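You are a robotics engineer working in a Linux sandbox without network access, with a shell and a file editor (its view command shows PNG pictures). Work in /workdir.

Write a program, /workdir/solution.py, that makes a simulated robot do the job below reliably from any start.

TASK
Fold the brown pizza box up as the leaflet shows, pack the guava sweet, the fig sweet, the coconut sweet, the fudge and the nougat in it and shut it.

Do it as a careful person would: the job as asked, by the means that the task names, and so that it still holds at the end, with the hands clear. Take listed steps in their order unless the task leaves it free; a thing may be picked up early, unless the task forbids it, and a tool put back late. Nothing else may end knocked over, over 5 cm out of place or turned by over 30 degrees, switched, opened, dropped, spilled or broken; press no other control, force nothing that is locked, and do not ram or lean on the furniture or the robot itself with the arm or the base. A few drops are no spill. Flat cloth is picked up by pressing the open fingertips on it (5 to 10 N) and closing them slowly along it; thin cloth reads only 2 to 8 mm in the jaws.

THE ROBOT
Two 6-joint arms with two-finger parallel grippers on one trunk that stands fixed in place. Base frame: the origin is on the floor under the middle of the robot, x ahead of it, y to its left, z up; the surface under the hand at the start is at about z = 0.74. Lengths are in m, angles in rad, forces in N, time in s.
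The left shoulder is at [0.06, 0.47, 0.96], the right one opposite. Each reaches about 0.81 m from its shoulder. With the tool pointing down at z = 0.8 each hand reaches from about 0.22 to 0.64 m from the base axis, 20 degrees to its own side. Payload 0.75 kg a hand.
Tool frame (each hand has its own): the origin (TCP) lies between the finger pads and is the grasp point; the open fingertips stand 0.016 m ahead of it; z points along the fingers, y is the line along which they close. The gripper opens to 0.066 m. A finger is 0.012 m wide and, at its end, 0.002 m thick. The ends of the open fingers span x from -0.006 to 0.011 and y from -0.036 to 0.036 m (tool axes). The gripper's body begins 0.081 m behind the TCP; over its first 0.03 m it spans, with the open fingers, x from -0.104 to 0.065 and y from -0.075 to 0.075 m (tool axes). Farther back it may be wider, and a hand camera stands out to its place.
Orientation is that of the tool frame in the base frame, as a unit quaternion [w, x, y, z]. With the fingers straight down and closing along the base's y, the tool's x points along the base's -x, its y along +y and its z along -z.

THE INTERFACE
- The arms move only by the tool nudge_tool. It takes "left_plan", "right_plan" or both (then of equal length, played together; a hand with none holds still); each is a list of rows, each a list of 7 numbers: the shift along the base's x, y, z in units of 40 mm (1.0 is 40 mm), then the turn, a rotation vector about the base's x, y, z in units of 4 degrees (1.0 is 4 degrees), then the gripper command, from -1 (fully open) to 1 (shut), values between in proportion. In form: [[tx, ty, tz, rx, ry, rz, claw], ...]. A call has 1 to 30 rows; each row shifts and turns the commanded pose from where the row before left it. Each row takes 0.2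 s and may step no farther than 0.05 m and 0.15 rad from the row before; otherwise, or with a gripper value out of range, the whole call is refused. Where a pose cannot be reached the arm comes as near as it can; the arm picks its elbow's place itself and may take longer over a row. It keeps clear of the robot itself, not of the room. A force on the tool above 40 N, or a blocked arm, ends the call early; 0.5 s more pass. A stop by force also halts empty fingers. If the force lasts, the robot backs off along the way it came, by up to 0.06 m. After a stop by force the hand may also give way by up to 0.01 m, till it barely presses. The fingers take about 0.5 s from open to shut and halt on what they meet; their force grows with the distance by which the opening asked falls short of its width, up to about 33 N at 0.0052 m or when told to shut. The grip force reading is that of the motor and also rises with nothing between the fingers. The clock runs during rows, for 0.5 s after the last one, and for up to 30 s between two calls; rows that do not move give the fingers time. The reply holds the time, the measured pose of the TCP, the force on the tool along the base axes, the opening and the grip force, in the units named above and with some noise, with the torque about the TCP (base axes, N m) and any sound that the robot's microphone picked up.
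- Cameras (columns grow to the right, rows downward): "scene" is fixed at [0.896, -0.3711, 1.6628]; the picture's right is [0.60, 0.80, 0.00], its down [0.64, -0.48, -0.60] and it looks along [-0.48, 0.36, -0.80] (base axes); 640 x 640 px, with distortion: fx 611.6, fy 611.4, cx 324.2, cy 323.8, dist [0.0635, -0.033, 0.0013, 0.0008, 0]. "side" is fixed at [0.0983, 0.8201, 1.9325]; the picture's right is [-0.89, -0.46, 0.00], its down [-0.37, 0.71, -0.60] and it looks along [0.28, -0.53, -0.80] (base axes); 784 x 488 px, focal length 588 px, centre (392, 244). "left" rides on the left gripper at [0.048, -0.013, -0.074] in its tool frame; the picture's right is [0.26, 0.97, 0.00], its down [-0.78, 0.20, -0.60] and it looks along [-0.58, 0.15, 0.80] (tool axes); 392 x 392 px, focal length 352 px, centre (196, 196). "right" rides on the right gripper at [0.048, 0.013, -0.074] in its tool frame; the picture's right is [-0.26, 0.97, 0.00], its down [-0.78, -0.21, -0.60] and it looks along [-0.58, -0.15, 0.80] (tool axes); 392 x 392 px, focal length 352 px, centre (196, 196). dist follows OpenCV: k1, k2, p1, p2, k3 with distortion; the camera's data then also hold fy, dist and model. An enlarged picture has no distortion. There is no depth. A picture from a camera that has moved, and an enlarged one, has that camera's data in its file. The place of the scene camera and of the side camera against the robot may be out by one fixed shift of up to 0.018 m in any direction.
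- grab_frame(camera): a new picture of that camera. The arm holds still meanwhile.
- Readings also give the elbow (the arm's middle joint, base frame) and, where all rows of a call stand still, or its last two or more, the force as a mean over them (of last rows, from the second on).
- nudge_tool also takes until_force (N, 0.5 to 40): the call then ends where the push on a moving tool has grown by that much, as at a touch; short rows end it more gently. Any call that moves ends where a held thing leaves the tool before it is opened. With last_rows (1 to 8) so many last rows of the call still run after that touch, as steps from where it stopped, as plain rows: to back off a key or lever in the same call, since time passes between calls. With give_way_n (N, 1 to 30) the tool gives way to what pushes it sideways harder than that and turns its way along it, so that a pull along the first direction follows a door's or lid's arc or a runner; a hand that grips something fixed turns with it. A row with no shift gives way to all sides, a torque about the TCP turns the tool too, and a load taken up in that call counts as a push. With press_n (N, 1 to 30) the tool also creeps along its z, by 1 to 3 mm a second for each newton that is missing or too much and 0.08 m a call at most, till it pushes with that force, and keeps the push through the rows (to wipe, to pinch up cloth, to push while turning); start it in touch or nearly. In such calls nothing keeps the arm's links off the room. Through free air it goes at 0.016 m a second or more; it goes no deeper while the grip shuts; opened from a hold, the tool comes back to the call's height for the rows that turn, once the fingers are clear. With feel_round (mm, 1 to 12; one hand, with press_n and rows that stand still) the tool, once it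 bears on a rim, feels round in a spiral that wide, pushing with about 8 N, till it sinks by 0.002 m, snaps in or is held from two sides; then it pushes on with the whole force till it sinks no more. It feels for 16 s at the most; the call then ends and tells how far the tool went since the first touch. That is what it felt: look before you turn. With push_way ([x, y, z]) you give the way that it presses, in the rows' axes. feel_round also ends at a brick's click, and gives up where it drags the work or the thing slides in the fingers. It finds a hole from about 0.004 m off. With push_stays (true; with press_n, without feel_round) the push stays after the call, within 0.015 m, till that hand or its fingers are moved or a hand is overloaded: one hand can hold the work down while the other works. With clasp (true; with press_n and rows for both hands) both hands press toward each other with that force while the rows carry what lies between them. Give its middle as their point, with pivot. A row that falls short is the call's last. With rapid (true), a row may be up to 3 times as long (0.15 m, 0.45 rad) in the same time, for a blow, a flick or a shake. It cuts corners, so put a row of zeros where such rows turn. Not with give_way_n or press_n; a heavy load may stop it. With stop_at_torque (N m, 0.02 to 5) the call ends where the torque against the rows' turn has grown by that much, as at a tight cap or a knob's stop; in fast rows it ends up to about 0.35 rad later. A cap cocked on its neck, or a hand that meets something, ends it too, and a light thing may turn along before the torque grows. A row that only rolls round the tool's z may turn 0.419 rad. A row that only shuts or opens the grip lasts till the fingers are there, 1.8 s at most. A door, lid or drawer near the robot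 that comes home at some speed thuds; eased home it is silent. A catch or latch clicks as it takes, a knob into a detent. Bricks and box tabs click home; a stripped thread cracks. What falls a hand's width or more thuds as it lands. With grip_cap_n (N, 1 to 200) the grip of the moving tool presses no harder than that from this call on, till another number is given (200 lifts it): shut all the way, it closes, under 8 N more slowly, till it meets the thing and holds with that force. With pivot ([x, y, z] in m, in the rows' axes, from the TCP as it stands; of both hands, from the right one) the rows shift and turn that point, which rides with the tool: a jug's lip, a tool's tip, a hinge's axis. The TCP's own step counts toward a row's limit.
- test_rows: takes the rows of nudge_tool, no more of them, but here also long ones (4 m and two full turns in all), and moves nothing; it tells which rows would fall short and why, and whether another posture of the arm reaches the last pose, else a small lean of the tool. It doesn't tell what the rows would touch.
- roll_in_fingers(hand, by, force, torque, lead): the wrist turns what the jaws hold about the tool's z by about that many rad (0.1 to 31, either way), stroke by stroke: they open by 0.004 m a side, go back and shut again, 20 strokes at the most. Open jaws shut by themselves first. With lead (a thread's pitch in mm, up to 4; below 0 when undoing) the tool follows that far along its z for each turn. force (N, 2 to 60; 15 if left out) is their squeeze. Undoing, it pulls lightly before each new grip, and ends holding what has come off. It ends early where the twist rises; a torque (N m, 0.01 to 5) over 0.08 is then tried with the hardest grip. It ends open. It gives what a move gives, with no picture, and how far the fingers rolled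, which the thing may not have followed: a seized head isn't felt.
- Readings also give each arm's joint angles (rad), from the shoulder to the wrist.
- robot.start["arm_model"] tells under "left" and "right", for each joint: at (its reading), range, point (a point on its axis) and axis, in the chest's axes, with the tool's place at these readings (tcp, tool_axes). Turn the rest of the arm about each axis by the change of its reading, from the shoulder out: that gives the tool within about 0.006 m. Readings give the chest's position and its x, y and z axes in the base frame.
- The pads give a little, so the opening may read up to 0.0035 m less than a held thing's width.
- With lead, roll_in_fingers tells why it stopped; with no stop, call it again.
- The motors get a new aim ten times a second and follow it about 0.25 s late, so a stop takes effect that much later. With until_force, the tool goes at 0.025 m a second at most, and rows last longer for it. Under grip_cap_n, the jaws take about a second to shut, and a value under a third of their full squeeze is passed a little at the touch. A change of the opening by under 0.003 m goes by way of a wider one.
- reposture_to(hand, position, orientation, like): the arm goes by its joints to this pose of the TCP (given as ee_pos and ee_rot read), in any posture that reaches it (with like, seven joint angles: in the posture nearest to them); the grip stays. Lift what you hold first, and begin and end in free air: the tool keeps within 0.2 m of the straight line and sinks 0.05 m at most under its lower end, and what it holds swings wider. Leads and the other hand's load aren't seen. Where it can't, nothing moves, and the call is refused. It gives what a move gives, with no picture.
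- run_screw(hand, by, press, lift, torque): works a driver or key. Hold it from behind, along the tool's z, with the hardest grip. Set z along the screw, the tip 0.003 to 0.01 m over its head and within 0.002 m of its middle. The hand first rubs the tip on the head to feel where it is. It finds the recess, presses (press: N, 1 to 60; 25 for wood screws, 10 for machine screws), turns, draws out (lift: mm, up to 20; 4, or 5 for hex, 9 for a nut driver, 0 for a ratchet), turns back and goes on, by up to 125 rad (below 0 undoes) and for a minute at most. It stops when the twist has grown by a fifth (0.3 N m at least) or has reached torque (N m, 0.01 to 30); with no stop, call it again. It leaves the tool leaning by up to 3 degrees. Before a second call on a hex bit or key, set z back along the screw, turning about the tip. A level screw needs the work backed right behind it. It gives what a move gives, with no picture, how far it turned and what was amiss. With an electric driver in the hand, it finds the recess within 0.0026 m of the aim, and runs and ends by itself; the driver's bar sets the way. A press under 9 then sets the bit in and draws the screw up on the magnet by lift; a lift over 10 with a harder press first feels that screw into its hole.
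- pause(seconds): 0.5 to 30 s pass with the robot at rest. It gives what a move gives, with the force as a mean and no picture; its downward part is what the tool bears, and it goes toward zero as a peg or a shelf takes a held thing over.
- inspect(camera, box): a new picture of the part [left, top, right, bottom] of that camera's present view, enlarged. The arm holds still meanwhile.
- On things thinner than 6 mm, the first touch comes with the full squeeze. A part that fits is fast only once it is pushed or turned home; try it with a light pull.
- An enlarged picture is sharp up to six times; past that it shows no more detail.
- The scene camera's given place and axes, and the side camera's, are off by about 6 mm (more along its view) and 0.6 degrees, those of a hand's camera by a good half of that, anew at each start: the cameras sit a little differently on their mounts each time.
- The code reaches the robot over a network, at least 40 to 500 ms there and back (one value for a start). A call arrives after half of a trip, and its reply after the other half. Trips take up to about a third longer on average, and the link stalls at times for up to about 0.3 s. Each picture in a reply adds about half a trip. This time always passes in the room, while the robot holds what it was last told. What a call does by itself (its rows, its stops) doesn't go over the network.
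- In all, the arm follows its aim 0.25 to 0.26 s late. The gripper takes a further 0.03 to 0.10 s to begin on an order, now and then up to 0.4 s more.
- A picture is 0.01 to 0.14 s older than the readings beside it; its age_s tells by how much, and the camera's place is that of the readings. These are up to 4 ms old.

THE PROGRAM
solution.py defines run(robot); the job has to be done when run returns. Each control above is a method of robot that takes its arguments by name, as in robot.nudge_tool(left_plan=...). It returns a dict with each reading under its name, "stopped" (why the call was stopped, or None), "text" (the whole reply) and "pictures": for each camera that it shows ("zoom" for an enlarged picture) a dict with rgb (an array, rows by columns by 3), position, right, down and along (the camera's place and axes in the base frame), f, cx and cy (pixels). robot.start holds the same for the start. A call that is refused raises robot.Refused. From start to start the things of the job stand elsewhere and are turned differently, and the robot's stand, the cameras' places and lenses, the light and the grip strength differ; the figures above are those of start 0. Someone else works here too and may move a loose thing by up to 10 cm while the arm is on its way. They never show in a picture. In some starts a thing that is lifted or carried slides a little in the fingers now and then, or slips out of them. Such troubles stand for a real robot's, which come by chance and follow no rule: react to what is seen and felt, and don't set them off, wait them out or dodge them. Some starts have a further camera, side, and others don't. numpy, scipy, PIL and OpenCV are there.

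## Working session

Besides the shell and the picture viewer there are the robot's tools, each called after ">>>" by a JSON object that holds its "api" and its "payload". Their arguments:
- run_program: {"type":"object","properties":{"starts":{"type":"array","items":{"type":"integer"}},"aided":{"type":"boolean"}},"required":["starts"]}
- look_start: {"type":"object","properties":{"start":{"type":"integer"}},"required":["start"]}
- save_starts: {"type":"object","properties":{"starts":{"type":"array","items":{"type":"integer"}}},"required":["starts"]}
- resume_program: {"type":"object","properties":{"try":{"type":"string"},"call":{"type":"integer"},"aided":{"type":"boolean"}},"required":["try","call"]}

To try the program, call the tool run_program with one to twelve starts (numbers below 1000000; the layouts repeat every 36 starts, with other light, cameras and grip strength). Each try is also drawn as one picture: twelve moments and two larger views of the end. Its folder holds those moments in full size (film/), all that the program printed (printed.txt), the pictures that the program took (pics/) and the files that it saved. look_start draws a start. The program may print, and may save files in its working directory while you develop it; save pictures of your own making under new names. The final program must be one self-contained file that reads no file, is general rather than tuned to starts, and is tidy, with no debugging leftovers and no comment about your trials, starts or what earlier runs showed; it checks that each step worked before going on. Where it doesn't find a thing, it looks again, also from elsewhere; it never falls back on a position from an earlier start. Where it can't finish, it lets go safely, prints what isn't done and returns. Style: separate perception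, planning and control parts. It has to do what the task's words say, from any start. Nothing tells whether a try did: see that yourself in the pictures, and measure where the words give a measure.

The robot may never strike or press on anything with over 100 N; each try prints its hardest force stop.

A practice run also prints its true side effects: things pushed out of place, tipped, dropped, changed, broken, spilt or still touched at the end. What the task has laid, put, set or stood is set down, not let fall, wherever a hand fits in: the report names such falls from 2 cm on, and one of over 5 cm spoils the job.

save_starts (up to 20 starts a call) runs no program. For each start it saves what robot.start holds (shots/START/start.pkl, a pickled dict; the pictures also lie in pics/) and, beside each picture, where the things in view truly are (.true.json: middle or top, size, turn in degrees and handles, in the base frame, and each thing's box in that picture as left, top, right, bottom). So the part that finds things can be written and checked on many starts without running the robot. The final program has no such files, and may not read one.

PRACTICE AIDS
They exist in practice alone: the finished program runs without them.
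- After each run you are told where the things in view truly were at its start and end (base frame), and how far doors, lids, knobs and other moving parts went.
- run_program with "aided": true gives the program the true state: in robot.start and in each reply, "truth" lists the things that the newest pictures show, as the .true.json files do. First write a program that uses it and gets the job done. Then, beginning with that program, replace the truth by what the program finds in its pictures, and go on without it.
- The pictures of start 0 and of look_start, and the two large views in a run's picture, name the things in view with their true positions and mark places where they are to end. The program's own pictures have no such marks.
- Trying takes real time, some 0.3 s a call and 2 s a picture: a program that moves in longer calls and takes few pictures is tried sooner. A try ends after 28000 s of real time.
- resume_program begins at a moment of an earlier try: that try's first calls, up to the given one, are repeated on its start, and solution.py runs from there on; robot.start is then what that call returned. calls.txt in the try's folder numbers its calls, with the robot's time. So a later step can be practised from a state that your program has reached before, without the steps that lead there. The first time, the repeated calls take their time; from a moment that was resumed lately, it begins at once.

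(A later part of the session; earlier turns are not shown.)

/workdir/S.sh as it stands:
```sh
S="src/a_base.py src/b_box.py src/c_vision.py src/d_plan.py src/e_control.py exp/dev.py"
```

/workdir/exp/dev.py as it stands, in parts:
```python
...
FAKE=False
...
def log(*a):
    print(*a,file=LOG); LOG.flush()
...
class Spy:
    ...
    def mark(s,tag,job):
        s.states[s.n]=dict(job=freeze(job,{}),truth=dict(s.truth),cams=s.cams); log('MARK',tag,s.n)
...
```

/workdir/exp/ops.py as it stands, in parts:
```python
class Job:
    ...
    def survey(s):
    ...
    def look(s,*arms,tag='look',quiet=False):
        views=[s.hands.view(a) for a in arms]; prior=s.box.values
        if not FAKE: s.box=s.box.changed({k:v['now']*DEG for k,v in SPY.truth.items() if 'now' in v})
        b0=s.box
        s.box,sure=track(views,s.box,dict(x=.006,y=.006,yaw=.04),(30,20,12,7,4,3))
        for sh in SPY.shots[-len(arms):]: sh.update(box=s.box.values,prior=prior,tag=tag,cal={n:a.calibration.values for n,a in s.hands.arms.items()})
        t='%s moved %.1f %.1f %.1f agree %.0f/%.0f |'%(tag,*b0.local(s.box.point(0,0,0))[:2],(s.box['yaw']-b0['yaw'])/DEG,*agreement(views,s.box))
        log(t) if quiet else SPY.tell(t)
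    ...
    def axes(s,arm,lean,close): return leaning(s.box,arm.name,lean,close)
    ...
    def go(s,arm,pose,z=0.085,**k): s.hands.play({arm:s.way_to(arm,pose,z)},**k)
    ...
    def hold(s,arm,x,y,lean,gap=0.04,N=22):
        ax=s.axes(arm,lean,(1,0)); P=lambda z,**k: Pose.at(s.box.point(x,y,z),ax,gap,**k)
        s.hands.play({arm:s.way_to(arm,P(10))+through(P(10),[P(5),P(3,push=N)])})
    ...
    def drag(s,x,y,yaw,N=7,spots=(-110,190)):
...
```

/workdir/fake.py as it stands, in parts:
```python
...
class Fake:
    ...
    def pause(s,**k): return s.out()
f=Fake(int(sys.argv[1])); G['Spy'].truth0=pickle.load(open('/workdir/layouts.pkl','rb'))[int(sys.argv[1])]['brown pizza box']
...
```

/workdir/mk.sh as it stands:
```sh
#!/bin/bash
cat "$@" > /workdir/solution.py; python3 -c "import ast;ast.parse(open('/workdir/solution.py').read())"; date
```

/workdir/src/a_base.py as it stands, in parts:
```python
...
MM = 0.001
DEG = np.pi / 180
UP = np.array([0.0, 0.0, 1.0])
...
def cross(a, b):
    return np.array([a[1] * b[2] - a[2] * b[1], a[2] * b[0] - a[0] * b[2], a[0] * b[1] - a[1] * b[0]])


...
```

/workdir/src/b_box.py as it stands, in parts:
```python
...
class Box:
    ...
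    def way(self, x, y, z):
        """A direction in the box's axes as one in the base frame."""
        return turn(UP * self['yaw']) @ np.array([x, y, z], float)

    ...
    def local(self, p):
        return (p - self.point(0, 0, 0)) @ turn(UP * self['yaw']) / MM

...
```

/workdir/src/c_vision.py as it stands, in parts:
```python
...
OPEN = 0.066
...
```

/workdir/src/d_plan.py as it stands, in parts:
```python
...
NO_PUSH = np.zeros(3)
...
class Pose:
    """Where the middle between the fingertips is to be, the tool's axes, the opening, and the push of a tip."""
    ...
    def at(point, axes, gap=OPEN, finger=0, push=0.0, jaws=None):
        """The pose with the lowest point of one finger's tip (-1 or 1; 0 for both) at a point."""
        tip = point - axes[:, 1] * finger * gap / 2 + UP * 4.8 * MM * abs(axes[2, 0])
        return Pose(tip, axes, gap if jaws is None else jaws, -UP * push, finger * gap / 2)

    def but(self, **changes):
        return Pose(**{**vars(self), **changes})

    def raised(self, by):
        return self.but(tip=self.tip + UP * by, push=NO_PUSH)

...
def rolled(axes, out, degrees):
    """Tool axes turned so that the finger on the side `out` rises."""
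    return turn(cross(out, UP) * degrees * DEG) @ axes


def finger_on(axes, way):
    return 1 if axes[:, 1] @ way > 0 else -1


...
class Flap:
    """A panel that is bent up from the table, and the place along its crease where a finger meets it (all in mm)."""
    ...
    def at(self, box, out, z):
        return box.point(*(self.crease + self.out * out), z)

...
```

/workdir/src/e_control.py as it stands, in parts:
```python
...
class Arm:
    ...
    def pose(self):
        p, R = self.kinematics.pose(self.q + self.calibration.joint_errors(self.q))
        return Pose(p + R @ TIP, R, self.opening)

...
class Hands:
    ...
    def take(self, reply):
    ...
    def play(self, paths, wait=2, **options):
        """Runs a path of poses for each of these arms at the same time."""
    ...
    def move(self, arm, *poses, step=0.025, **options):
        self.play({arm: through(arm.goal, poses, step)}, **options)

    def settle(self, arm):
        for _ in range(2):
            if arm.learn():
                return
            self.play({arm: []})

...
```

```bash
cd /workdir && for f in e2 e3 e4 e5 e7 e8 e10; do echo "#### $f"; cut -c1-230 exp/$f.py; done | head -230; ls runs
```

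```text
#### e2
def ident(robot):
    c=Ctl(robot); a=c.R
    R0=tool_frame([0,0,-1],[0,1,0]); p0=np.array([0.36,-0.15,0.85])
    c.jump(a,p0,R0); q0=a.kin.solve(p0,R0,a.q)[0]
    def cmd(q,rest=1):
        p,R=a.kin.pose(q); d=p-a.cmd[0]; w=turn_of(R@a.cmd[1].T); a.cmd=(p,R)
        n=int(max(np.linalg.norm(d)/0.04,np.linalg.norm(w)/0.14))+1
        c.send({'right':[[float(v) for v in np.r_[d/n/0.04,w/n/(4*DEG),1]]]*n+[[0.]*6+[1.]]*rest})
    def rep(tag,q):
        J=a.kin.chain(a.q); Jv=np.cross(J[3],J[0]-J[2])
        log(tag,c.r['time'],'q-cmd',(a.q-q)*1000,'F',np.array(c.r['right_ft_force']),'tau',np.round(Jv@c.r['right_ft_force']+J[3]@c.r['right_ft_torque'],2).tolist())
    for sg in (1,-1,1):
        q=q0+sg*np.array([1,1,1,1,1,1])*0.06*np.array([1,1,-1,1,1,1])
        cmd(q,0); rep('step%d'%sg,q)
        for t in (0.5,0.5,1,2,4,8):
            c.take(robot.pause(seconds=t)); rep('   ',q)
    for k in range(1,12):
        qq=q-k*0.005*np.array([1,1,-1,1,1,1]); cmd(qq); rep('small',qq)
    # contact
    Rt=R0
    for z in (0.80,0.775,0.77,0.765,0.76,0.755,0.75,0.745,0.74):
        q=a.kin.solve(np.array([0.36,-0.15,z]),Rt,a.q)[0]; cmd(q,2); rep('press %.3f %s'%(z,a.pose()[0]*1000),q)
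    for d in ((0.005,0),(0.01,0),(0.02,0),(0,0),(-0.01,0),(-0.02,0),(0,0),(0,0.01),(0,0.02),(0,0),(0,-0.01),(0,-0.02)):
        q=a.kin.solve(np.array([0.36+d[0],-0.15+d[1],0.74]),Rt,a.q)[0]; cmd(q,2); rep('side %s %s'%(d,a.pose()[0]*1000),q)
def run(robot):
    if robot.start['truth'][0]['centre'][0]>0.36: return ident(robot)
    c=Ctl(robot); L,R=c.L,c.R
    L.offset=np.array([-15.,19.1,-22.8,-10.5,69.9,-48.9])*MM
    B=turn(UP*-178.4*DEG); O=np.array([0.34,0.019,0.74])
    W=lambda x,y,z: O+B@np.array([x,y,z])*MM
    c.jump(R,np.array([0.3,-0.4,1.0]),tool_frame([0,0,-1],[0,1,0]))
    # tool +y = box -x (outer finger is +y); blob toward box +y
    def at(x,z,roll,gap=0.066,cmdgap=None):
        Rt=turn(B@np.array([0,1,0])*roll*DEG)@tool_frame([0,0,-1],B@[-1,0,0])
        return (W(x,-50,z)-Rt@[0,-gap/2,0.016],Rt,gap if cmdgap is None else cmdgap)
    def rep(tag):
        p,Rt=L.pose(); g=L.opening/2
        log(tag,'inner',B.T@(p+Rt@[0,-g,0.016]-O)*1000,'outer',B.T@(p+Rt@[0,g,0.016]-O)*1000,'grip',c.r['left_finger_force']); c.angles('      ')
    Z=lambda: c.zoom('scene',W(-115,-50,20),0.07)
    c.go(L,*at(-79,50,-3)); c.go(L,*at(-79,9,-3)); rep('above'); c.grab('left'); Z()
    for z in (3,0,-3):
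        c.go(L,*at(-79,z,-3),settle=False); rep(z)
    Z(); c.grab('left')
    c.play(L,[at(-79,-3,-3,0.062,0.0)]*3,grip_cap_n=6); rep('squeeze'); Z(); c.grab('left')
    for roll in (2,6,10,15,20,25):
        g=min(L.opening,0.066)
        c.go(L,*at(-79,-3,roll,g,0.0),settle=False); rep('roll%d'%roll)
        if roll in (10,25): Z()
    c.grab('left')
    c.go(L,*at(-79,-3,25,g,0.066),settle=False); rep('open'); Z()
    c.take(robot.pause(seconds=3)); rep('wait')
#### e3
def run(robot):
    c=Ctl(robot); L,R=c.L,c.R
    L.offset=np.array([-15.,19.1,-22.8,-10.5,69.9,-48.9])*MM; R.offset=np.array([1.,1.7,2.5,11.5,-19.,-34.8])*MM
    B=turn(UP*-178.4*DEG); O=np.array([0.34,0.019,0.737])
    W=lambda x,y,z: O+B@np.array([x,y,z])*MM
    c.jump(R,np.array([0.3,-0.4,1.0]),tool_frame([0,0,-1],[0,1,0]))
    def at(x,z,roll,gap=0.066):
        Rt=turn(B@np.array([0,1,0])*roll*DEG)@tool_frame([0,0,-1],B@[-1,0,0])
        return (W(x,-50,z)-Rt@[0,-gap/2,0.016],Rt,gap)
    def rep(tag,A=L):
        p,Rt=A.pose(); g=A.opening/2
        log(tag,'-y',B.T@(p+Rt@[0,-g,0.016]-O)*1000,'+y',B.T@(p+Rt@[0,g,0.016]-O)*1000,'grip',A.grip); c.angles('      ')
    Z=lambda: c.zoom('scene',W(-115,-50,20),0.07)
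    x0=-72.5
    c.go(L,*at(x0,50,-3)); c.go(L,*at(x0,9,-3)); rep('above'); c.grab('left'); Z()
    L.at=np.array([0,-0.028,0.016])
    c.go(L,*at(x0,3,-3),push=[0,0,-16]); rep('press')
    for g in (63,60):
        c.go(L,*at(x0,3,-3,g*MM)); rep(g)
    c.grab('left')
    for g,roll in ((59,0),(58,3),(57,6),(56,9),(55,12),(54,15),(52,20)):
        c.go(L,*at(x0,3,roll,g*MM)); rep('roll%d'%roll)
        if roll in (6,20): Z()
    c.go(L,*at(x0,3,20,0.066)); rep('open')
    c.go(L,*at(x0,50,20,0.066),push=[0,0,0]); rep('up'); Z(); L.at=TIP
    b=c.truth['box']; O=np.array(b['centre'][:2]+[0.737]); B=turn(UP*b['yaw']*DEG)
    # spatula at the inner wall
    def sp(y,z,tilt=40):
        Rt=tool_frame(B@[0,np.sin(tilt*DEG),-np.cos(tilt*DEG)],B@[0,-1,-1])
        return (W(-10,y,z)-Rt@[0,0.033,0.016],Rt,0.066)
    c.go(L,*sp(-210,90,0),settle=False); c.go(L,*sp(-210,60))
    RR=tool_frame(B@[0,-0.5,-1],B@[-1,0,0]); hold=lambda z:(W(-10,-30,z)-RR@TIP,RR,0.05)
    c.go(R,*hold(60),settle=False); c.go(R,*hold(15)); c.go(R,*hold(6),push=[0,0,-18]); rep('hold',R)
    L.at=np.array([0,0.033,0.016])
    Z=lambda: c.zoom('side',W(-10,-190,20),0.09)
    c.go(L,*sp(-206,8)); c.go(L,*sp(-206,0),push=[0,0,-4]); rep('down'); c.grab('left'); Z()
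    f=B@[0,1,0]
    c.go(L,*sp(-196,0),push=f*2+[0,0,-4],step=0.003); rep('in')
    c.go(L,*sp(-196,0),push=f*6+[0,0,-3],step=0.003); rep('in2'); c.grab('left'); Z()
    for z in (1,3,5,8,12,20,30):
        c.go(L,*sp(-96.5-np.sqrt(100**2-z*z),z),push=f*6,step=0.003); rep(z)
    Z(); c.grab('left')
    c.go(L,*sp(-230,30),push=[0,0,0]); rep('away'); Z()
#### e4
def run(robot):
    c=Ctl(robot); L,R=c.L,c.R
    L.offset=np.array([-15.,19.1,-22.8,-10.5,69.9,-48.9])*MM; R.offset=np.array([1.,1.7,2.5,11.5,-19.,-34.8])*MM
    B=turn(UP*-178.4*DEG); O=np.array([0.34,0.019,0.736])
    W=lambda x,y,z: O+B@np.array([x,y,z])*MM
    c.jump(R,np.array([0.3,-0.4,1.0]),tool_frame([0,0,-1],[0,1,0]))
    def at(x,z,roll,gap=0.066,cmd=None):
        Rt=turn(B@np.array([0,1,0])*roll*DEG)@tool_frame([0,0,-1],B@[-1,0,0])
        return (W(x,-50,z)-Rt@[0,-gap/2,0.016],Rt,gap if cmd is None else cmd)
    def rep(tag,A=L):
        p,Rt=A.pose(); g=A.opening/2
        log(tag,'-y',B.T@(p+Rt@[0,-g,0.016]-O)*1000,'+y',B.T@(p+Rt@[0,g,0.016]-O)*1000,'grip',A.grip); c.angles('      ')
    Z=lambda: c.zoom('scene',W(-115,-50,20),0.07)
    for cap,N in ((8,20),(14,24),(20,28)):
        b=c.truth['box']; a=c.truth['inner wall']['pivot']; l=c.truth['lid']['pivot']
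        O=np.array(b['centre'][:2]+[0.736]); B=turn(UP*(np.arctan2(l[1]-a[1],l[0]-a[0])-np.pi/2))
        x0=-73.5
        c.go(L,*at(x0,40,-3),settle=False); c.go(L,*at(x0,9,-3)); rep('above')
        L.at=np.array([0,-0.028,0.016])
        c.go(L,*at(x0,3,-3),push=[0,0,-N]); rep('press')
        c.play(L,[at(x0,3,-3,0.063,0)]*2,grip_cap_n=cap); rep('squeeze'); c.grab('left')
        ok=True
        for roll in (1,5,9,13,18,24,30,36,42):
            g=L.opening
            c.play(L,[at(x0,3,roll,g,0)],relax=False,rest=0); rep('roll%d'%roll)
            if roll in (9,24,42): Z()
            if L.opening<0.03: ok=False; break
        if ok:
            c.grab('left')
            c.play(L,[at(x0,3,roll,g,0.066)],grip_cap_n=200); rep('open'); Z()
            c.take(robot.pause(seconds=3)); rep('wait')
            break
        c.go(L,*at(x0,30,0,0,0),push=[0,0,0],settle=False); L.at=TIP
        c.play(L,[at(x0,30,0)],grip_cap_n=200); c.grab('scene')
#### e5
RESUME=None
def main(c):
    L,R=c.L,c.R
    L.offset=np.array([-15.,19.1,-22.8,-10.5,69.9,-48.9])*MM; R.offset=np.array([1.,1.7,2.5,11.5,-19.,-34.8])*MM
    F=Frame(c,0.736); G=Frame(c,0.742)
    c.jump(R,np.array([0.3,-0.4,1.0]),tool_frame([0,0,-1],[0,1,0]))
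    def Rr(roll): return turn(F.D(0,1,0)*roll*DEG)@tool_frame([0,0,-1],F.D(-1,0,0))
    def rep(tag,A=L):
        p,Rt=A.pose(); g=A.opening/2
        log(tag,'-y',F.local(p+Rt@[0,-g,0.016]),'+y',F.local(p+Rt@[0,g,0.016]),'grip',A.grip); c.angles('      ')
    Z=lambda: c.zoom('scene',F.W(-80,-20,20),0.13)
    x0=-73.5; y0=-50
    c.go(L,*finger(F.W(x0,y0,40),Rr(-3),-1)); c.go(L,*finger(F.W(x0,y0,9),Rr(-3),-1),settle=True); rep('above')
    L.at=np.array([0,-0.028,0.016])
    c.go(L,*finger(F.W(x0,y0,3),Rr(-3),-1),push=[0,0,-25]); rep('press')
    c.play(L,[finger(F.W(x0,y0,3),Rr(-3),-1,0.063,0)]*2,grip_cap_n=16); rep('squeeze')
    g=L.opening
    c.play(L,[finger(F.W(x0,y0,3),Rr(r),-1,g-0.008*(r/42)**2,0) for r in (2,8,14,21,28,35,42)],relax=False,rest=0); rep('rolled'); Z(); rep('seen')
    g=L.opening
    c.play(L,[finger(F.W(x0,y0,3),Rr(42),-1,g,0)+([0,0,-f],) for f in (18,10,3)]+[finger(F.W(x0,y0,8),Rr(42),-1,OPEN,OPEN)+([0,0,0],)],grip_cap_n=200); L.at=TIP
    c.go(L,*finger(F.W(x0,y0,60),Rr(0),-1)); Z(); rep('released')
    c.pause(10); Z(); rep('10 s later')
    # holder
    F=Frame(c,0.736); G=Frame(c,0.742)
    Rh=tool_frame(G.D(0,-np.sin(0.5),-np.cos(0.5)),G.D(1,0,0))
    log('holder x',Rh[:,0])
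    c.go(R,G.W(15,150,150),Rh); c.go(R,*finger(G.W(15,75,25),Rh,0)); c.go(R,*finger(G.W(15,75,4),Rh,0),push=[0,0,-22],step=0.01); rep('hold',R)
    def tip(th,bite=14):
        t=th*DEG
        if th<=90: return F.W(-91.5-48*np.cos(t)-1.5*np.sin(t),y0,max(2,1.5+48*np.sin(t)-bite))
        r=48-bite+4*min(1,(th-90)/30)
        return F.W(-91.5-r*np.cos(t)-1.5*np.sin(t),y0,1.5+r*np.sin(t)-1.5*np.cos(t))
    for goal,wait in ((70,0),(90,0),(90,20),(120,0),(150,0),(172,0),(172,0),(172,20)):
        now=c.truth['left side']['now']
        a=tip(min(now,85))+F.D(-0.012,0,0)
        c.go(L,*finger(np.r_[a[:2],0.736+0.07],Rr(0),1)); c.go(L,*finger(a,Rr(0),1))
        ths=np.linspace(min(now,85),goal,int((goal-min(now,85))/7)+2)
        c.play(L,[finger(tip(t),Rr(0),1) for t in ths]); Z(); rep('at %d'%goal)
        if wait: c.pause(wait); Z(); rep('held')
        back=np.linspace(goal,now-5,int((goal-now)/12)+2)
        c.play(L,[finger(tip(t),Rr(0),1) for t in back]); Z(); rep('   back')
        p,Rt=L.goal(); c.go(L,np.r_[p[:2],0.736+0.09],Rt)
    c.pause(30); Z(); rep('30 s later')
#### e7
def main(robot):
    j=Job(robot); F,H=j.F,j.H; h=j.hands
    ax=hand_axes(j.box,(0,1),10,(1,0)); p=j.box.point(0,60,3)
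    r=unit((p-[0.06,-0.47,0])*[1,1,0]); t=cross(UP,r); M=np.array([r,t,UP])
    j.over(H,Pose.at(p,ax,0.05)); 
    def leg(tag,d,N,z,mu):
        nonlocal p
        push=-UP*N+d*mu*N
        h.move(H,Pose.at(p+UP*z,ax,0.05).but(push=-UP*N),step=0.02,wait=0)
        log(tag,'N',N,'mu',mu,'start err',M@(H.pose().tip-H.goal.tip)*1000,'F',M@H.force)
        for k in range(3):
            p=p+d*0.012; h.move(H,Pose.at(p+UP*z,ax,0.05).but(push=push),step=0.005,wait=0)
            log('     err',M@(H.pose().tip-H.goal.tip)*1000,'F',M@H.force,robot.truth['box']['centre'])
    for N,z in ((0,0.01),(6,0),(16,0)):
        leg('tan+',t,N,z,0); leg('tan-',-t,N,z,0)
    for N,z,mu in ((0,0.01,0),(6,0,0.5),(12,0,0.5),(6,0,0)):
        leg('out',r,N,z,mu); leg('in',-r,N,z,mu)
    j.unhold(H)
#### e8
def main(robot):
    j=robot.resume('014_start30',65); F,H=j.F,j.H; h=j.hands
    def tries(arm,name,crease,out,width,ax,goal,P,k):
        for t in range(3):
            j.lift(arm,name,crease,out,width,ax,goal,P,k,show=(10,20,30,50,80,120)); j.look(F,H,tag='AFTER %s try %d'%(name,t))
            if j.box[name]>25*DEG: break
    j.hold(H,-45,25,j.axes(H,(0,30),(1,0)))
    tries(F,'right side',(91.5,-25),(1,0),48,j.axes(F,(5,-20),(1,0)),145,6,0.0039)
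    j.over(F,Pose.at(j.box.point(0,-110,100),j.axes(F,(0,-20),(1,0)))); j.unhold(H); robot.mark('sides',j)
    j.over(H,Pose.at(j.box.point(0,300,100),j.axes(H,(0,15),(1,0))))
    for s,name,roll,P in ((-1,'left lid wing',10,8),(1,'right lid wing',0,6)):
        j.hold(F,-s*35,185,j.axes(F,(0,-30),(1,0)))
        tries(H,name,(s*87.5,245),(s,0),39.7,j.axes(H,(s*roll,15),(1,0)),170,P,0.0039*171/186)
        j.over(H,Pose.at(j.box.point(0,300,100),j.axes(H,(0,15),(1,0)))); j.unhold(F)
    j.hold(F,0,200,j.axes(F,(0,-30),(1,0)))
    tries(H,'lid flap',(0,327.5),(0,1),39.5,j.axes(H,(0,20),(0,1)),170,6,0.0039*162/186)
    j.over(H,Pose.at(j.box.point(0,300,100),j.axes(H,(0,15),(1,0)))); j.unhold(F); robot.zoom(j.box.point(0,100,0),0.28); robot.tell('end'); robot.mark('lid',j)
#### e10
def one_hand(j,arm,flap,inside,roll,N=24,cap=15):
    h=j.hands; o=j.box.way(*flap.out,0); ax=j.axes(arm,(0,-5 if arm is j.F else 5) if flap.out[0] else (0,0),flap.out)
    def P(z,r,gap=OPEN,push=0.0,jaws=None): return Pose.at(flap.at(j.box,-inside,z),rolled(ax,o,r),gap,-finger_on(ax,o),push,jaws)
    j.go(arm,P(10,-2.7)); h.settle(arm); j.look(arm,tag='  pre',quiet=True); span=(inside+flap.edge(j.box)[0])*MM
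    h.move(arm,P(6,-2.7),P(3,-2.7,push=N),wait=0); j.rep('  press',arm); log('     torque',np.array(SPY.r[arm.name+'_ft_torque'])@cross(o,UP)*10)
    h.play({arm:[P(3,-2.7,span+0.002,N,0)]*2},grip_cap_n=cap,wait=0); j.rep('  squeeze',arm); g=arm.opening
    h.play({arm:[P(3,r,g-0.004*(r/30)**2,N,0) for r in np.linspace(-2.7,roll,5)[1:]]},wait=0); j.rep('  rolled',arm); SPY.tell('   ')
    last=arm.goal; g=min(OPEN,arm.opening+0.005)
    h.play({arm:[last.but(push=last.push/2),last.raised(0.003).but(gap=g),last.raised(0.02).but(gap=g)]},wait=0)
def two_hands(j,arm,other,flap,spot,hlean,lean,cap,top=32,down=6,P_=8):
    h=j.hands; o=j.box.way(*flap.out,0); ax=rolled(j.axes(arm,lean,flap.out),o,-5); j.hold(other,*spot,hlean,N=24)
    def P(u,z,push=NO_PUSH,gap=OPEN,jaws=None): return Pose.at(flap.at(j.box,u,z),ax,gap,finger_on(ax,o),0,jaws).but(push=push)
    w=flap.width; j.go(arm,P(w+6,7)); h.settle(arm); j.look(arm,tag='  pre',quiet=True)
    h.move(arm,P(w+6,3),P(w+6,0,-UP*down),wait=0); j.rep('  press',arm)
    h.play({arm:[P(w+6,0,-UP*down,jaws=0),P(w+6,0,-UP*down-o*P_/2,jaws=0),P(w+6,0,-UP*down-o*P_,jaws=0)]},grip_cap_n=cap,wait=2); j.rep('  squeeze',arm); g=arm.opening
    h.play({arm:[P(w*np.cos(t*DEG),w*np.sin(t*DEG),-o*P_+UP*1.5,g,0) for t in np.linspace(0,top,5)[1:]]},wait=0); j.rep('  lifted',arm); SPY.tell('   ')
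    last=arm.goal; h.play({arm:[last.but(gap=OPEN,push=last.push/2),last.but(gap=OPEN,push=NO_PUSH),last.raised(0.02).but(gap=OPEN)]},wait=0)
003_start30
004_start30
005_start21
005_start30
006_start30
007_start21
007_start30
008_start30
009_start30
010_start30
011_start30
012_start30
013_start30
014_start30
015_start30
016_start30
017_start0
017_start17
017_start21
017_start24
017_start27
017_start30
017_start4
017_start9
018_start27
018_start4
```

View /workdir/start0/pics/000_scene.png

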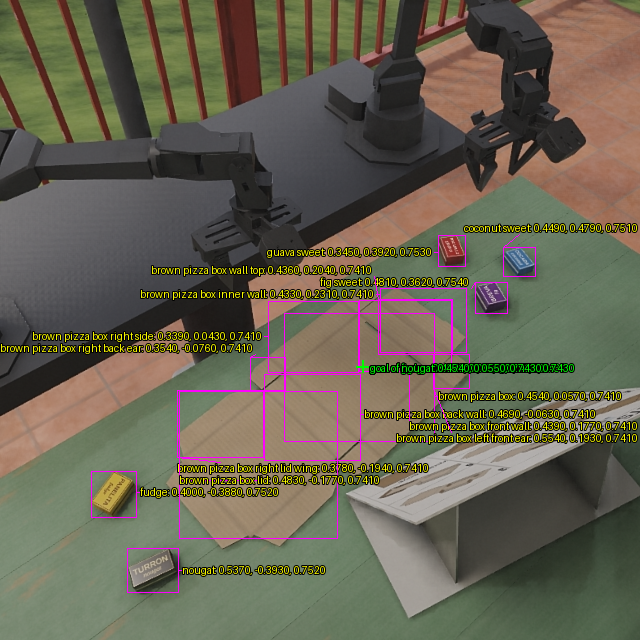

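```bash
cd /workdir && cat > exp/e12.py <<'EOF'
def ang(name): return SPY.truth.get(name,{'now':0})['now']
def series(j,name,arm):
    out=[ang(name)]
    for t in (0.5,1,2,4):
        if out[-1]<2 and not FAKE: break
        j.hands.take(j.robot.pause(seconds=t)); out.append(ang(name))
    return out
def where(j,arm,flap):
    p=arm.pose(); o=j.box.way(*flap.out,0); k=finger_on(p.axes,o); t=j.box.local(p.tip+p.axes[:,1]*k*p.gap/2)
    return 'u%.1f z%.1f'%((t[:2]-flap.crease)@flap.out-flap.width,t[2])
def two(j,arm,flap,lean,roll,P_,down,top=11):
    h=j.hands; o=j.box.way(*flap.out,0); ax=rolled(j.axes(arm,lean,flap.out),o,roll); w=flap.width
    gap=OPEN if roll<0 else 0.0
    def P(u,z,push=NO_PUSH): return Pose.at(flap.at(j.box,u,z),ax,gap,finger_on(ax,o)).but(push=push)
    h.move(arm,P(w+3,12)); h.settle(arm); j.look(arm,tag='  pre',quiet=True)
    h.move(arm,P(w+2,3),P(w+2,-1,-UP*down),wait=0); a=where(j,arm,flap)
    h.move(arm,P(w-1,-1,-UP*down-o*P_),wait=0); b=where(j,arm,flap); a0=ang(flap.name)
    h.play({arm:[P(w-1,-1,-UP*down/2-o*P_),P(w-1,0,-o*P_)]+[P(w*np.cos(t*DEG)-1,w*np.sin(t*DEG),-o*P_*np.cos(t*DEG)+UP*(1-P_*np.sin(t*DEG))) for t in (top/2,top)]},wait=0)
    c=where(j,arm,flap); log('TWO roll %d P %d down %d |'%(roll,P_,down),a,'|',b,'a',a0,'|',c,series(j,flap.name,arm),where(j,arm,flap))
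    h.move(arm,P(w+2,w*np.sin(top*DEG)),P(w+3,14),wait=0)
def one(j,arm,flap,inside,r0,cap,N=22,top=11):
    h=j.hands; o=j.box.way(*flap.out,0); ax=j.axes(arm,(0,0),flap.out)
    def P(z,r,gap=OPEN,push=0.0,jaws=None): return Pose.at(flap.at(j.box,-inside,z),rolled(ax,o,r),gap,-finger_on(ax,o),push,jaws)
    span=(inside+flap.width)*MM; g0=span+0.004
    j.go(arm,P(10,r0,g0),z=0.01,grip_cap_n=200); h.settle(arm); j.look(arm,tag='  pre',quiet=True)
    h.move(arm,P(6,r0,g0),P(2,r0,g0,push=N),wait=0); a=where(j,arm,flap); tq=np.array(SPY.r[arm.name+'_ft_torque'])@cross(o,UP)
    h.play({arm:[P(2,r0,span+0.001,N,0)]*2},grip_cap_n=cap,wait=0); b=where(j,arm,flap); g=arm.opening; gr=arm.grip
    r1=-3+np.arcsin(flap.width*np.sin(top*DEG)*MM/span)/DEG
    h.play({arm:[P(2,r,g,N,0) for r in ((r0+r1)/2,r1)]},wait=0); c=where(j,arm,flap); g2=arm.opening
    log('ONE r0 %.1f cap %d tq %.1f |'%(r0,cap,tq),a,'|',b,'gap %.1f grip %.1f |'%(g*1000,gr),c,'gap %.1f'%(g2*1000),series(j,flap.name,arm),'gap %.1f'%(arm.opening*1000))
    last=arm.goal; g=min(OPEN,arm.opening+0.005)
    h.play({arm:[last.but(push=last.push/2),last.raised(0.003).but(gap=g),last.raised(0.02).but(gap=g)]},wait=0)
def main(robot):
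    global JOB
    JOB=j=Job(robot); h=j.hands; x0=SPY.truth0['centre'][0] if FAKE else SPY.truth['box']['centre'][0]; j.survey(); F,H=j.F,j.H
    j.drag(0.395,0.07,np.pi); robot.mark('dragged',j)
    def safe(f,*a):
        try: f(*a)
        except Setback as e:
            log('SETBACK',e,a[3:]); h.move(a[1],a[1].pose().raised(0.02).but(gap=OPEN))
    if x0<0.345:
        flap=Flap('right side',-30); j.hold(H,-20,35,(0,35),N=24); j.go(F,Pose.at(flap.at(j.box,20,20),j.axes(F,(0,-12),(1,0))))
        for roll in (-3,-12,10):
            for P_,down in ((4,4),(9,8),(16,8),(16,18)): safe(two,j,F,flap,(0,-12),roll,P_,down)
    elif x0>0.43:
        flap=Flap('lid flap',0); j.hold(F,0,200,(14,-30),N=24); j.go(H,Pose.at(flap.at(j.box,20,20),j.axes(H,(0,0),(0,1))))
        for roll in (-3,-20,-40,-55):
            for P_,down in ((4,4),(10,8),(18,8),(20,16)): safe(two,j,H,flap,(0,0),roll,P_,down)
    else:
        flap=Flap('left side',-40); j.go(F,Pose.at(flap.at(j.box,20,20),j.axes(F,(0,0),(1,0))))
        for cap in (8,15,24):
            for r0 in (-4.5,-3,-1.5): safe(one,j,F,flap,10,r0,cap)
EOF
. ./S.sh; ./mk.sh $S exp/ops.py exp/e12.py; python3 -c "
import pickle
L=pickle.load(open('layouts.pkl','rb'))
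for k in (4,27,30): print(k,[t['centre'] for t in L[k] if t['name']=='brown pizza box'] if isinstance(L[k],list) else L[k].keys())
"; cat fake.py; for k in 4 27 30; do python3 fake.py $k 2>&1 | tail -8 | cut -c1-200; done
```

```text
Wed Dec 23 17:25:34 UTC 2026
4 dict_keys(['brown pizza box', 'guava sweet', 'brown pizza box inside', 'fig sweet', 'coconut sweet', 'fudge', 'nougat', 'brown pizza box right lid wing', 'brown pizza box lid', 'brown pizza box right back ear', 'brown pizza box lid flap', 'brown pizza box back wall', 'brown pizza box left lid wing', 'brown pizza box right front ear', 'brown pizza box right side', 'brown pizza box left back ear'])
27 dict_keys(['brown pizza box', 'guava sweet', 'brown pizza box inside', 'fig sweet', 'coconut sweet', 'fudge', 'nougat', 'brown pizza box right lid wing', 'brown pizza box lid', 'brown pizza box right back ear', 'brown pizza box back wall', 'brown pizza box lid flap', 'brown pizza box left lid wing', 'brown pizza box left back ear', 'brown pizza box right side', 'brown pizza box left side'])
30 dict_keys(['brown pizza box', 'guava sweet', 'brown pizza box inside', 'fig sweet', 'coconut sweet', 'fudge', 'nougat', 'brown pizza box inner wall', 'brown pizza box wall top', 'brown pizza box front wall', 'brown pizza box left front ear', 'brown pizza box back wall', 'brown pizza box lid', 'brown pizza box right back ear', 'brown pizza box right lid wing', 'brown pizza box right front ear'])
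"""dry run of solution.py against an ideal kinematic robot (catches crashes and reach problems)"""
import sys,os,pickle,numpy as np
os.makedirs('/tmp/fake',exist_ok=True); src=open('/workdir/solution.py').read(); os.chdir('/tmp/fake')
G={'__name__':'sol'}; exec(compile(src,'solution.py','exec'),G)
G['FAKE']=True; G['Arm'].STIFFNESS=G['Arm'].STIFFNESS*1e6; G['Arm'].FRICTION=G['Arm'].FRICTION*0; G['Arm'].SAG=G['Arm'].SAG*0
from scipy.spatial import cKDTree
def cuboid(lo,hi,step=8):
    g=np.stack(np.meshgrid(*[np.linspace(a,b,int((b-a)/step)+2) for a,b in zip(lo,hi)],indexing='ij'),-1).reshape(-1,3)
    return g[(np.isclose(g,lo)|np.isclose(g,hi)).any(1)]/1000
def body(h,gap):
    c=-14 if h=='left' else 14; g=gap*500
    parts=dict(rails=cuboid((-30,-75,-100),(30,75,-81)),blob=cuboid((-104,-21,-135),(-30,21,-85)),cube=cuboid((43,c-11,-93),(65,c+11,-71),5),wrist=cuboid((-30,-30,-220),(30,30,-100),12),
      carriage=np.r_[cuboid((-16,g,-81),(24,g+26,-53)),cuboid((-16,-g-26,-81),(24,-g,-53))],finger=(G['finger_outline'](gap,(-1,1))+G['TIP'])[::3])
    return np.concatenate(list(parts.values())),np.concatenate([[k]*len(v) for k,v in parts.items()])
def check(s,worst):
    P={}
    for h in s.K:
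        arm=G['JOB'].hands.arms[h]; p,R=s.K[h].pose(s.q[h]+arm.calibration.joint_errors(s.q[h])); pts,names=body(h,s.r[h+'_finger_gap']); P[h]=(p+pts@R.T,names)
    def note(key,d,limit):
        if d<limit and d<worst.get(key,9): worst[key]=d
    d,i=cKDTree(P['left'][0]).query(P['right'][0]); k=d.argmin(); note('hands %s-%s'%(P['left'][1][i[k]],P['right'][1][k]),d[k],0.02)
    R,t=G['JOB'].box.frames()
    for h,(X,names) in P.items():
        d=np.maximum(X[:,0]-0.18,np.maximum(X[:,2]-0.833,0.79-X[:,2])); k=d.argmin(); note('%s %s-platform'%(h,names[k]),d[k],0.012)
        m=names!='finger'; note(h+' body-table',X[m,2].min()-0.74,0.030)
        note(h+' reach',0.606-np.linalg.norm(s.K[h].chain(s.q[h])[2][4]-G['SHOULDERS'][h]),0.025)
        for n,name in enumerate(G['NAMES']):
            L=(X[m]-t[n])@R[n]; on=G['SHEET'].panel_at(L[:,:2])==n
            if on.any(): k=np.abs(L[on,2]).argmin(); note('%s %s-%s'%(h,names[m][on][k],name),abs(L[on,2][k]),0.008)
class Fake:
    class Refused(Exception): pass
    def __init__(s,k):
        s.start=pickle.load(open(f'/workdir/shots/{k}/start.pkl','rb')); s.r={a:b for a,b in s.start.items()}; s.t=0
        s.K={h:G['Kinematics'](s.start['arm_model'][h],np.array([0,0,.96])) for h in('left','right')}
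        s.q={h:np.array(s.start[h+'_joint angles'])[G['JOINTS']] for h in s.K}; s.cmd={h:s.K[h].pose(s.q[h]) for h in s.K}
        if len(sys.argv)>2:
            st=pickle.load(open(f'/workdir/runs/{sys.argv[2]}/state.pkl','rb'))[int(sys.argv[3])]['job']['hands']['arms']
            for h in s.K: s.q[h]=st[h]['aim']; s.cmd[h]=s.K[h].pose(s.q[h])
            old=G['Spy'].resume
            def resume(spy,*a):
                j=old(spy,*a)
                for h,arm in j.hands.arms.items(): arm.command=s.cmd[h]; arm.friction=arm.friction*0; arm.bias=arm.bias*0
                return j
            G['Spy'].resume=resume
    def out(s,pics={}):
        r=dict(s.r,stopped=None,text='',pictures=pics,time=s.t)
        for h in s.K:
            p,R=s.K[h].pose(s.q[h]); r[h+'_ee_pos']=p; r[h+'_ee_rot']=G['to_quat'](R); r[h+'_joint angles']=np.insert(s.q[h],2,0)
        return r
    def nudge_tool(s,**k):
        worst={}
        for i in range(max(len(k.get(h+'_plan',[])) for h in s.K)):
            if i and hasattr(G.get('JOB'),'box'): check(s,worst)
            for h in [h for h in s.K if h+'_plan' in k]:
                row=k[h+'_plan'][i]
                p,R=s.cmd[h]; s.cmd[h]=(p+np.array(row[:3])*.04,G['turn'](np.array(row[3:6])*4*np.pi/180)@R); q=s.K[h].solve(*s.cmd[h],s.q[h])[0]
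                if abs(q[4])<0.2 or np.abs(q-s.q[h]).max()>0.35: G['log']('SING/JUMP',h,(q*100).round())
                s.q[h]=q; s.r[h+'_finger_gap']=(1-row[6])*.033
        now={a:round(b*1000) for a,b in worst.items()}; worst={a:b for a,b in worst.items() if now[a]<getattr(s,'seen',{}).get(a,99)}; s.seen=now
        if worst: G['log']('NEAR',G['SPY'].n+1,{a:round(b*1000) for a,b in worst.items()})
        s.t+=0.7+0.2*max(len(k.get(h+'_plan',[])) for h in s.K); return s.out()
    def grab_frame(s,camera):
        d=dict(s.start['pictures'][camera]); d['rgb']=d['rgb']*0
        if camera in s.K:
            p0,R0=np.array(s.start[camera+'_ee_pos']),G['from_quat'](s.start[camera+'_ee_rot']); p,R=s.K[camera].pose(s.q[camera])
            d['position']=p+R@R0.T@(d['position']-p0)
            for a in('right','down','along'): d[a]=R@R0.T@d[a]
        s.t+=0.3; return dict(text='',stopped=None,pictures={camera:d})
    def inspect(s,**k): return dict(text='',stopped=None,pictures={})
    def test_rows(s,**k): return dict(text='',stopped=None,pictures={})
    def pause(s,**k): return s.out()
f=Fake(int(sys.argv[1])); G['Spy'].truth0=pickle.load(open('/workdir/layouts.pkl','rb'))[int(sys.argv[1])]['brown pizza box']
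try: G['run'](f)
finally:
    last=''
    for l in open('log.txt'):
        if l.startswith(('NEAR','SING')): print(last[:28].ljust(28),l.strip()[:200]); last=''
        elif 'moved' in l: last=l.split('moved')[0].strip()
    print('time',f.t,'calls',G['SPY'].n)
                             NEAR 160 {'right body-table': 17}
pre                          NEAR 168 {'right body-table': 19}
                             NEAR 169 {'right body-table': 17}
pre                          NEAR 178 {'right body-table': 19}
                             NEAR 179 {'right body-table': 17}
pre                          NEAR 188 {'right body-table': 19}
                             NEAR 189 {'right body-table': 17}
time 175.90000000000003 calls 195
pre                          NEAR 55 {'left reach': 25}
pre                          NEAR 65 {'left reach': 16}
pre                          SING/JUMP left [ 72.  95. 106.  -1. 112. -84.]
                             NEAR 75 {'left reach': 21}
pre                          NEAR 95 {'left reach': 16}
pre                          SING/JUMP left [ 72.  95. 106.  -1. 112. -84.]
                             NEAR 105 {'left reach': 21}
time 117.99999999999986 calls 124
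                             NEAR 85 {'left rails-platform': 11}
pre                          NEAR 88 {'left rails-platform': 9}
                             NEAR 95 {'left rails-platform': 11}
pre                          NEAR 98 {'left rails-platform': 9}
                             NEAR 105 {'left rails-platform': 11}
pre                          NEAR 108 {'left rails-platform': 9}
                             NEAR 115 {'left rails-platform': 11}
time 141.09999999999994 calls 155
```

```bash
cd /workdir && sed -i "s/flap=Flap('left side',-40)/flap=Flap('left side',-70)/; s/j.drag(0.395,0.07,np.pi)/j.drag(0.40 if x0<0.345 or x0>0.43 else 0.385,0.07,np.pi)/" exp/e12.py; . ./S.sh; ./mk.sh $S exp/ops.py exp/e12.py; for k in 4 27 30; do echo $k; python3 fake.py $k 2>&1 | awk '{$1=$1};1' | sed 's/NEAR [0-9]*//' | sort | uniq -c | cut -c1-160; done
```

```text
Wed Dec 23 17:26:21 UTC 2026
4
      4  {'right body-table': 17}
      3 pre  {'right body-table': 19}
      1 pre  {'right body-table': 21}
      1 time 175.90000000000003 calls 195
27
      1 time 118.19999999999985 calls 124
30
      1 time 141.09999999999994 calls 155
```

>>> {"api": "run_program", "payload": {"starts": [4,27,30], "aided": true}}

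```text
start 4: the program ran to its end; ended at 234 s after 158 calls; force stops 5, the hardest at 41 N; side effects: none; picture: runs/019_start4/film.png
truly, at the start (base frame, m): brown pizza box middle [0.436, 0.158, 0.741], turned 157.0 degrees; guava sweet middle [0.529, 0.48, 0.753], turned 157.0 degrees; brown pizza box inside top [0.435, 0.156, 0.743], turned 157.0 degrees; fig sweet middle [0.327, 0.514, 0.754], turned -31.0 degrees; coconut sweet middle [0.658, 0.344, 0.751], turned -115.0 degrees; fudge middle [0.543, -0.277, 0.752], turned -166.0 degrees; nougat middle [0.645, -0.154, 0.752], turned -66.0 degrees; brown pizza box right lid wing middle [0.245, -0.022, 0.741], turned to 0.0 degrees (shut 90.0, open 0.0); brown pizza box lid middle [0.344, -0.06, 0.741], turned to 0.0 degrees (shut 90.0, open 0.0); brown pizza box right back ear middle [0.283, 0.092, 0.741], turned to 0.0 degrees (shut 90.0, open 0.0); brown pizza box lid flap middle [0.301, -0.162, 0.741], turned to 0.0 degrees (shut 90.0, open 0.0); brown pizza box back wall middle [0.389, 0.047, 0.741], turned to -0.0 degrees (shut 90.0, open 0.0); brown pizza box left lid wing middle [0.44, -0.104, 0.741], turned to 0.0 degrees (shut 90.0, open 0.0); brown pizza box right front ear middle [0.377, 0.316, 0.741], turned to -0.0 degrees (shut 90.0, open 0.0); brown pizza box right side middle [0.33, 0.203, 0.741], turned to 0.0 degrees (shut 90.0, open 0.0); brown pizza box left back ear middle [0.496, 0.002, 0.741], turned to 0.0 degrees (shut 90.0, open 0.0)
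truly, at the end (base frame, m): brown pizza box middle [0.403, 0.113, 0.742], turned 177.0 degrees; guava sweet middle [0.529, 0.48, 0.753], turned 157.0 degrees; brown pizza box inside top [0.403, 0.111, 0.743], turned 177.0 degrees; fig sweet middle [0.327, 0.514, 0.754], turned -31.0 degrees; coconut sweet middle [0.658, 0.344, 0.751], turned -115.0 degrees; fudge middle [0.543, -0.277, 0.752], turned -166.0 degrees; nougat middle [0.645, -0.154, 0.752], turned -66.0 degrees; brown pizza box lid middle [0.39, -0.123, 0.742], turned to 0.0 degrees (shut 90.0, open 0.0); brown pizza box lid flap middle [0.384, -0.234, 0.742], turned to -0.0 degrees (shut 90.0, open 0.0); brown pizza box back wall middle [0.396, -0.008, 0.742], turned to -0.0 degrees (shut 90.0, open 0.0); brown pizza box right lid wing middle [0.284, -0.12, 0.742], turned to 0.4 degrees (shut 90.0, open 0.0); brown pizza box left lid wing middle [0.496, -0.132, 0.742], turned to 0.4 degrees (shut 90.0, open 0.0); brown pizza box right back ear middle [0.281, -0.001, 0.742], turned to 0.0 degrees (shut 90.0, open 0.0); brown pizza box left back ear middle [0.512, -0.013, 0.742], turned to 0.0 degrees (shut 90.0, open 0.0); brown pizza box right side middle [0.287, 0.119, 0.742], turned to 0.0 degrees (shut 90.0, open 0.0); brown pizza box left side middle [0.518, 0.107, 0.742], turned to 0.1 degrees (shut 90.0, open 0.0)
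truly, parts that move: brown pizza box right lid wing turns from 90 (shut) to 0 (open) degrees: 0 at the start, 0 to 0.4 on the way, 0.4 at the end; brown pizza box lid turns from 90 (shut) to 0 (open) degrees: 0 at the start, 0 to 0.1 on the way, 0 at the end; brown pizza box right back ear turns from 90 (shut) to 0 (open) degrees: 0 at the start, 0 to 0 on the way, 0 at the end; brown pizza box lid flap turns from 90 (shut) to 0 (open) degrees: 0 at the start, 0 to 14.1 on the way, -0 at the end; brown pizza box back wall turns from 90 (shut) to 0 (open) degrees: -0 at the start, -0.1 to -0 on the way, -0 at the end; brown pizza box left lid wing turns from 90 (shut) to 0 (open) degrees: 0 at the start, 0 to 0.4 on the way, 0.4 at the end; brown pizza box right front ear turns from 90 (shut) to 0 (open) degrees: -0 at the start, -0 to 0.1 on the way, 0.1 at the end; brown pizza box right side turns from 90 (shut) to 0 (open) degrees: 0 at the start, 0 to 0.1 on the way, 0 at the end

start 27: the program ran to its end; ended at 174 s after 111 calls; force stops 0; side effects: none; picture: runs/019_start27/film.png
truly, at the start (base frame, m): brown pizza box middle [0.424, 0.071, 0.741], turned -168.0 degrees; guava sweet middle [0.403, 0.412, 0.753], turned -15.0 degrees; brown pizza box inside top [0.424, 0.069, 0.743], turned -168.0 degrees; fig sweet middle [0.555, 0.354, 0.754], turned -85.0 degrees; coconut sweet middle [0.682, 0.355, 0.751], turned -150.0 degrees; fudge middle [0.47, -0.369, 0.752], turned -141.0 degrees; nougat middle [0.661, -0.326, 0.752], turned -27.0 degrees; brown pizza box right lid wing middle [0.37, -0.185, 0.741], turned to 0.0 degrees (shut 90.0, open 0.0); brown pizza box lid middle [0.472, -0.16, 0.741], turned to 0.0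 degrees (shut 90.0, open 0.0); brown pizza box right back ear middle [0.336, -0.071, 0.741], turned to 0.0 degrees (shut 90.0, open 0.0); brown pizza box back wall middle [0.449, -0.047, 0.741], turned to -0.0 degrees (shut 90.0, open 0.0); brown pizza box lid flap middle [0.495, -0.269, 0.741], turned to 0.0 degrees (shut 90.0, open 0.0); brown pizza box left lid wing middle [0.577, -0.142, 0.741], turned to 0.0 degrees (shut 90.0, open 0.0); brown pizza box left back ear middle [0.562, -0.023, 0.741], turned to 0.0 degrees (shut 90.0, open 0.0); brown pizza box right side middle [0.311, 0.047, 0.741], turned to 0.0 degrees (shut 90.0, open 0.0); brown pizza box left side middle [0.537, 0.095, 0.741], turned to 0.0 degrees (shut 90.0, open 0.0)
truly, at the end (base frame, m): brown pizza box middle [0.368, 0.073, 0.741], turned -171.0 degrees; guava sweet middle [0.403, 0.412, 0.753], turned -15.0 degrees; brown pizza box inside top [0.368, 0.072, 0.743], turned -171.0 degrees; fig sweet middle [0.555, 0.354, 0.754], turned -85.0 degrees; coconut sweet middle [0.682, 0.355, 0.751], turned -150.0 degrees; fudge middle [0.47, -0.369, 0.752], turned -141.0 degrees; nougat middle [0.661, -0.326, 0.752], turned -27.0 degrees; brown pizza box left side middle [0.482, 0.092, 0.742], turned to 0.2 degrees (shut 90.0, open 0.0); brown pizza box left front ear middle [0.462, 0.213, 0.742], turned to 1.1 degrees (shut 90.0, open 0.0); brown pizza box front wall middle [0.348, 0.193, 0.742], turned to 0.2 degrees (shut 90.0, open 0.0); brown pizza box wall top middle [0.343, 0.22, 0.742], turned to 0.1 degrees (shut 90.0, open 0.0); brown pizza box inner wall middle [0.339, 0.246, 0.742], turned to 0.0 degrees (shut 90.0, open 0.0); brown pizza box left back ear middle [0.501,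 -0.026, 0.742], turned to 0.4 degrees (shut 90.0, open 0.0); brown pizza box lid flap middle [0.425, -0.269, 0.742], turned to 0.4 degrees (shut 90.0, open 0.0); brown pizza box right lid wing middle [0.303, -0.18, 0.742], turned to 0.1 degrees (shut 90.0, open 0.0); brown pizza box back wall middle [0.388, -0.046, 0.741], turned to -0.0 degrees (shut 90.0, open 0.0)
truly, parts that move: brown pizza box right lid wing turns from 90 (shut) to 0 (open) degrees: 0 at the start, 0 to 0.1 on the way, 0.1 at the end; brown pizza box lid turns from 90 (shut) to 0 (open) degrees: 0 at the start, -0.2 to 0 on the way, -0 at the end; brown pizza box right back ear turns from 90 (shut) to 0 (open) degrees: 0 at the start, 0 to 0 on the way, 0 at the end; brown pizza box back wall turns from 90 (shut) to 0 (open) degrees: -0 at the start, -0 to -0 on the way, -0 at the end; brown pizza box lid flap turns from 90 (shut) to 0 (open) degrees: 0 at the start, 0 to 0.4 on the way, 0.4 at the end; brown pizza box left lid wing turns from 90 (shut) to 0 (open) degrees: 0 at the start, 0 to 0.1 on the way, 0.1 at the end; brown pizza box left back ear turns from 90 (shut) to 0 (open) degrees: 0 at the start, 0 to 0.4 on the way, 0.4 at the end; brown pizza box right side turns from 90 (shut) to 0 (open) degrees: 0 at the start, 0 to 0 on the way, 0 at the end

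start 30: the program ran to its end; ended at 185 s after 126 calls; force stops 3, the hardest at 44 N; side effects: none; picture: runs/019_start30/film.png
truly, at the start (base frame, m): brown pizza box middle [0.34, 0.019, 0.741], turned -178.0 degrees; guava sweet middle [0.309, 0.355, 0.753], turned -172.0 degrees; brown pizza box inside top [0.34, 0.017, 0.743], turned -178.0 degrees; fig sweet middle [0.333, 0.448, 0.754], turned -75.0 degrees; coconut sweet middle [0.545, 0.314, 0.751], turned -12.0 degrees; fudge middle [0.355, -0.457, 0.752], turned -75.0 degrees; nougat middle [0.451, -0.381, 0.752], turned -135.0 degrees; brown pizza box inner wall middle [0.335, 0.194, 0.741], turned to 0.0 degrees (shut 90.0, open 0.0); brown pizza box wall top middle [0.336, 0.167, 0.741], turned to -0.0 degrees (shut 90.0, open 0.0); brown pizza box front wall middle [0.337, 0.14, 0.741], turned to -0.0 degrees (shut 90.0, open 0.0); brown pizza box left front ear middle [0.452, 0.144, 0.741], turned to -0.0 degrees (shut 90.0, open 0.0); brown pizza box back wall middle [0.343, -0.102, 0.741], turned to -0.0 degrees (shut 90.0, open 0.0); brown pizza box lid middle [0.346, -0.217, 0.741], turned to 0.0 degrees (shut 90.0, open 0.0); brown pizza box right back ear middle [0.228, -0.104, 0.741], turned to 0.0 degrees (shut 90.0, open 0.0); brown pizza box right lid wing middle [0.241, -0.223, 0.741], turned to 0.0 degrees (shut 90.0, open 0.0); brown pizza box right front ear middle [0.221, 0.138, 0.741], turned to -0.0 degrees (shut 90.0, open 0.0)
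truly, at the end (base frame, m): brown pizza box middle [0.447, 0.045, 0.742], turned 166.0 degrees; guava sweet middle [0.309, 0.355, 0.753], turned -172.0 degrees; brown pizza box inside top [0.446, 0.043, 0.743], turned 166.0 degrees; fig sweet middle [0.333, 0.448, 0.754], turned -75.0 degrees; coconut sweet middle [0.545, 0.314, 0.751], turned -12.0 degrees; fudge middle [0.355, -0.457, 0.752], turned -75.0 degrees; nougat middle [0.451, -0.381, 0.752], turned -135.0 degrees; brown pizza box right side middle [0.334, 0.072, 0.742], turned to -0.0 degrees (shut 90.0, open 0.0); brown pizza box back wall middle [0.419, -0.072, 0.742], turned to -0.0 degrees (shut 90.0, open 0.0); brown pizza box right front ear middle [0.363, 0.191, 0.742], turned to 0.3 degrees (shut 90.0, open 0.0); brown pizza box left side middle [0.559, 0.018, 0.742], turned to 0.4 degrees (shut 90.0, open 0.0); brown pizza box right back ear middle [0.306, -0.045, 0.742], turned to 0.1 degrees (shut 90.0, open 0.0); brown pizza box left back ear middle [0.531, -0.099, 0.742], turned to 0.1 degrees (shut 90.0, open 0.0); brown pizza box front wall middle [0.475, 0.162, 0.742], turned to -0.0 degrees (shut 90.0, open 0.0); brown pizza box wall top middle [0.482, 0.189, 0.742], turned to 0.1 degrees (shut 90.0, open 0.0); brown pizza box lid middle [0.392, -0.185, 0.742], turned to 0.0 degrees (shut 90.0, open 0.0)
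truly, parts that move: brown pizza box inner wall turns from 90 (shut) to 0 (open) degrees: 0 at the start, 0 to 0 on the way, -0 at the end; brown pizza box wall top turns from 90 (shut) to 0 (open) degrees: -0 at the start, -0 to 0.2 on the way, 0.1 at the end; brown pizza box front wall turns from 90 (shut) to 0 (open) degrees: -0 at the start, -0 to 0.7 on the way, -0 at the end; brown pizza box left front ear turns from 90 (shut) to 0 (open) degrees: -0 at the start, -0 to -0 on the way, 0 at the end; brown pizza box back wall turns from 90 (shut) to 0 (open) degrees: -0 at the start, -0.1 to 0.2 on the way, -0 at the end; brown pizza box lid turns from 90 (shut) to 0 (open) degrees: 0 at the start, 0 to 0.1 on the way, 0 at the end; brown pizza box right back ear turns from 90 (shut) to 0 (open) degrees: 0 at the start, 0 to 0.1 on the way, 0.1 at the end; brown pizza box right lid wing turns from 90 (shut) to 0 (open) degrees: 0 at the start, 0 to 0.2 on the way, 0.2 at the end
```

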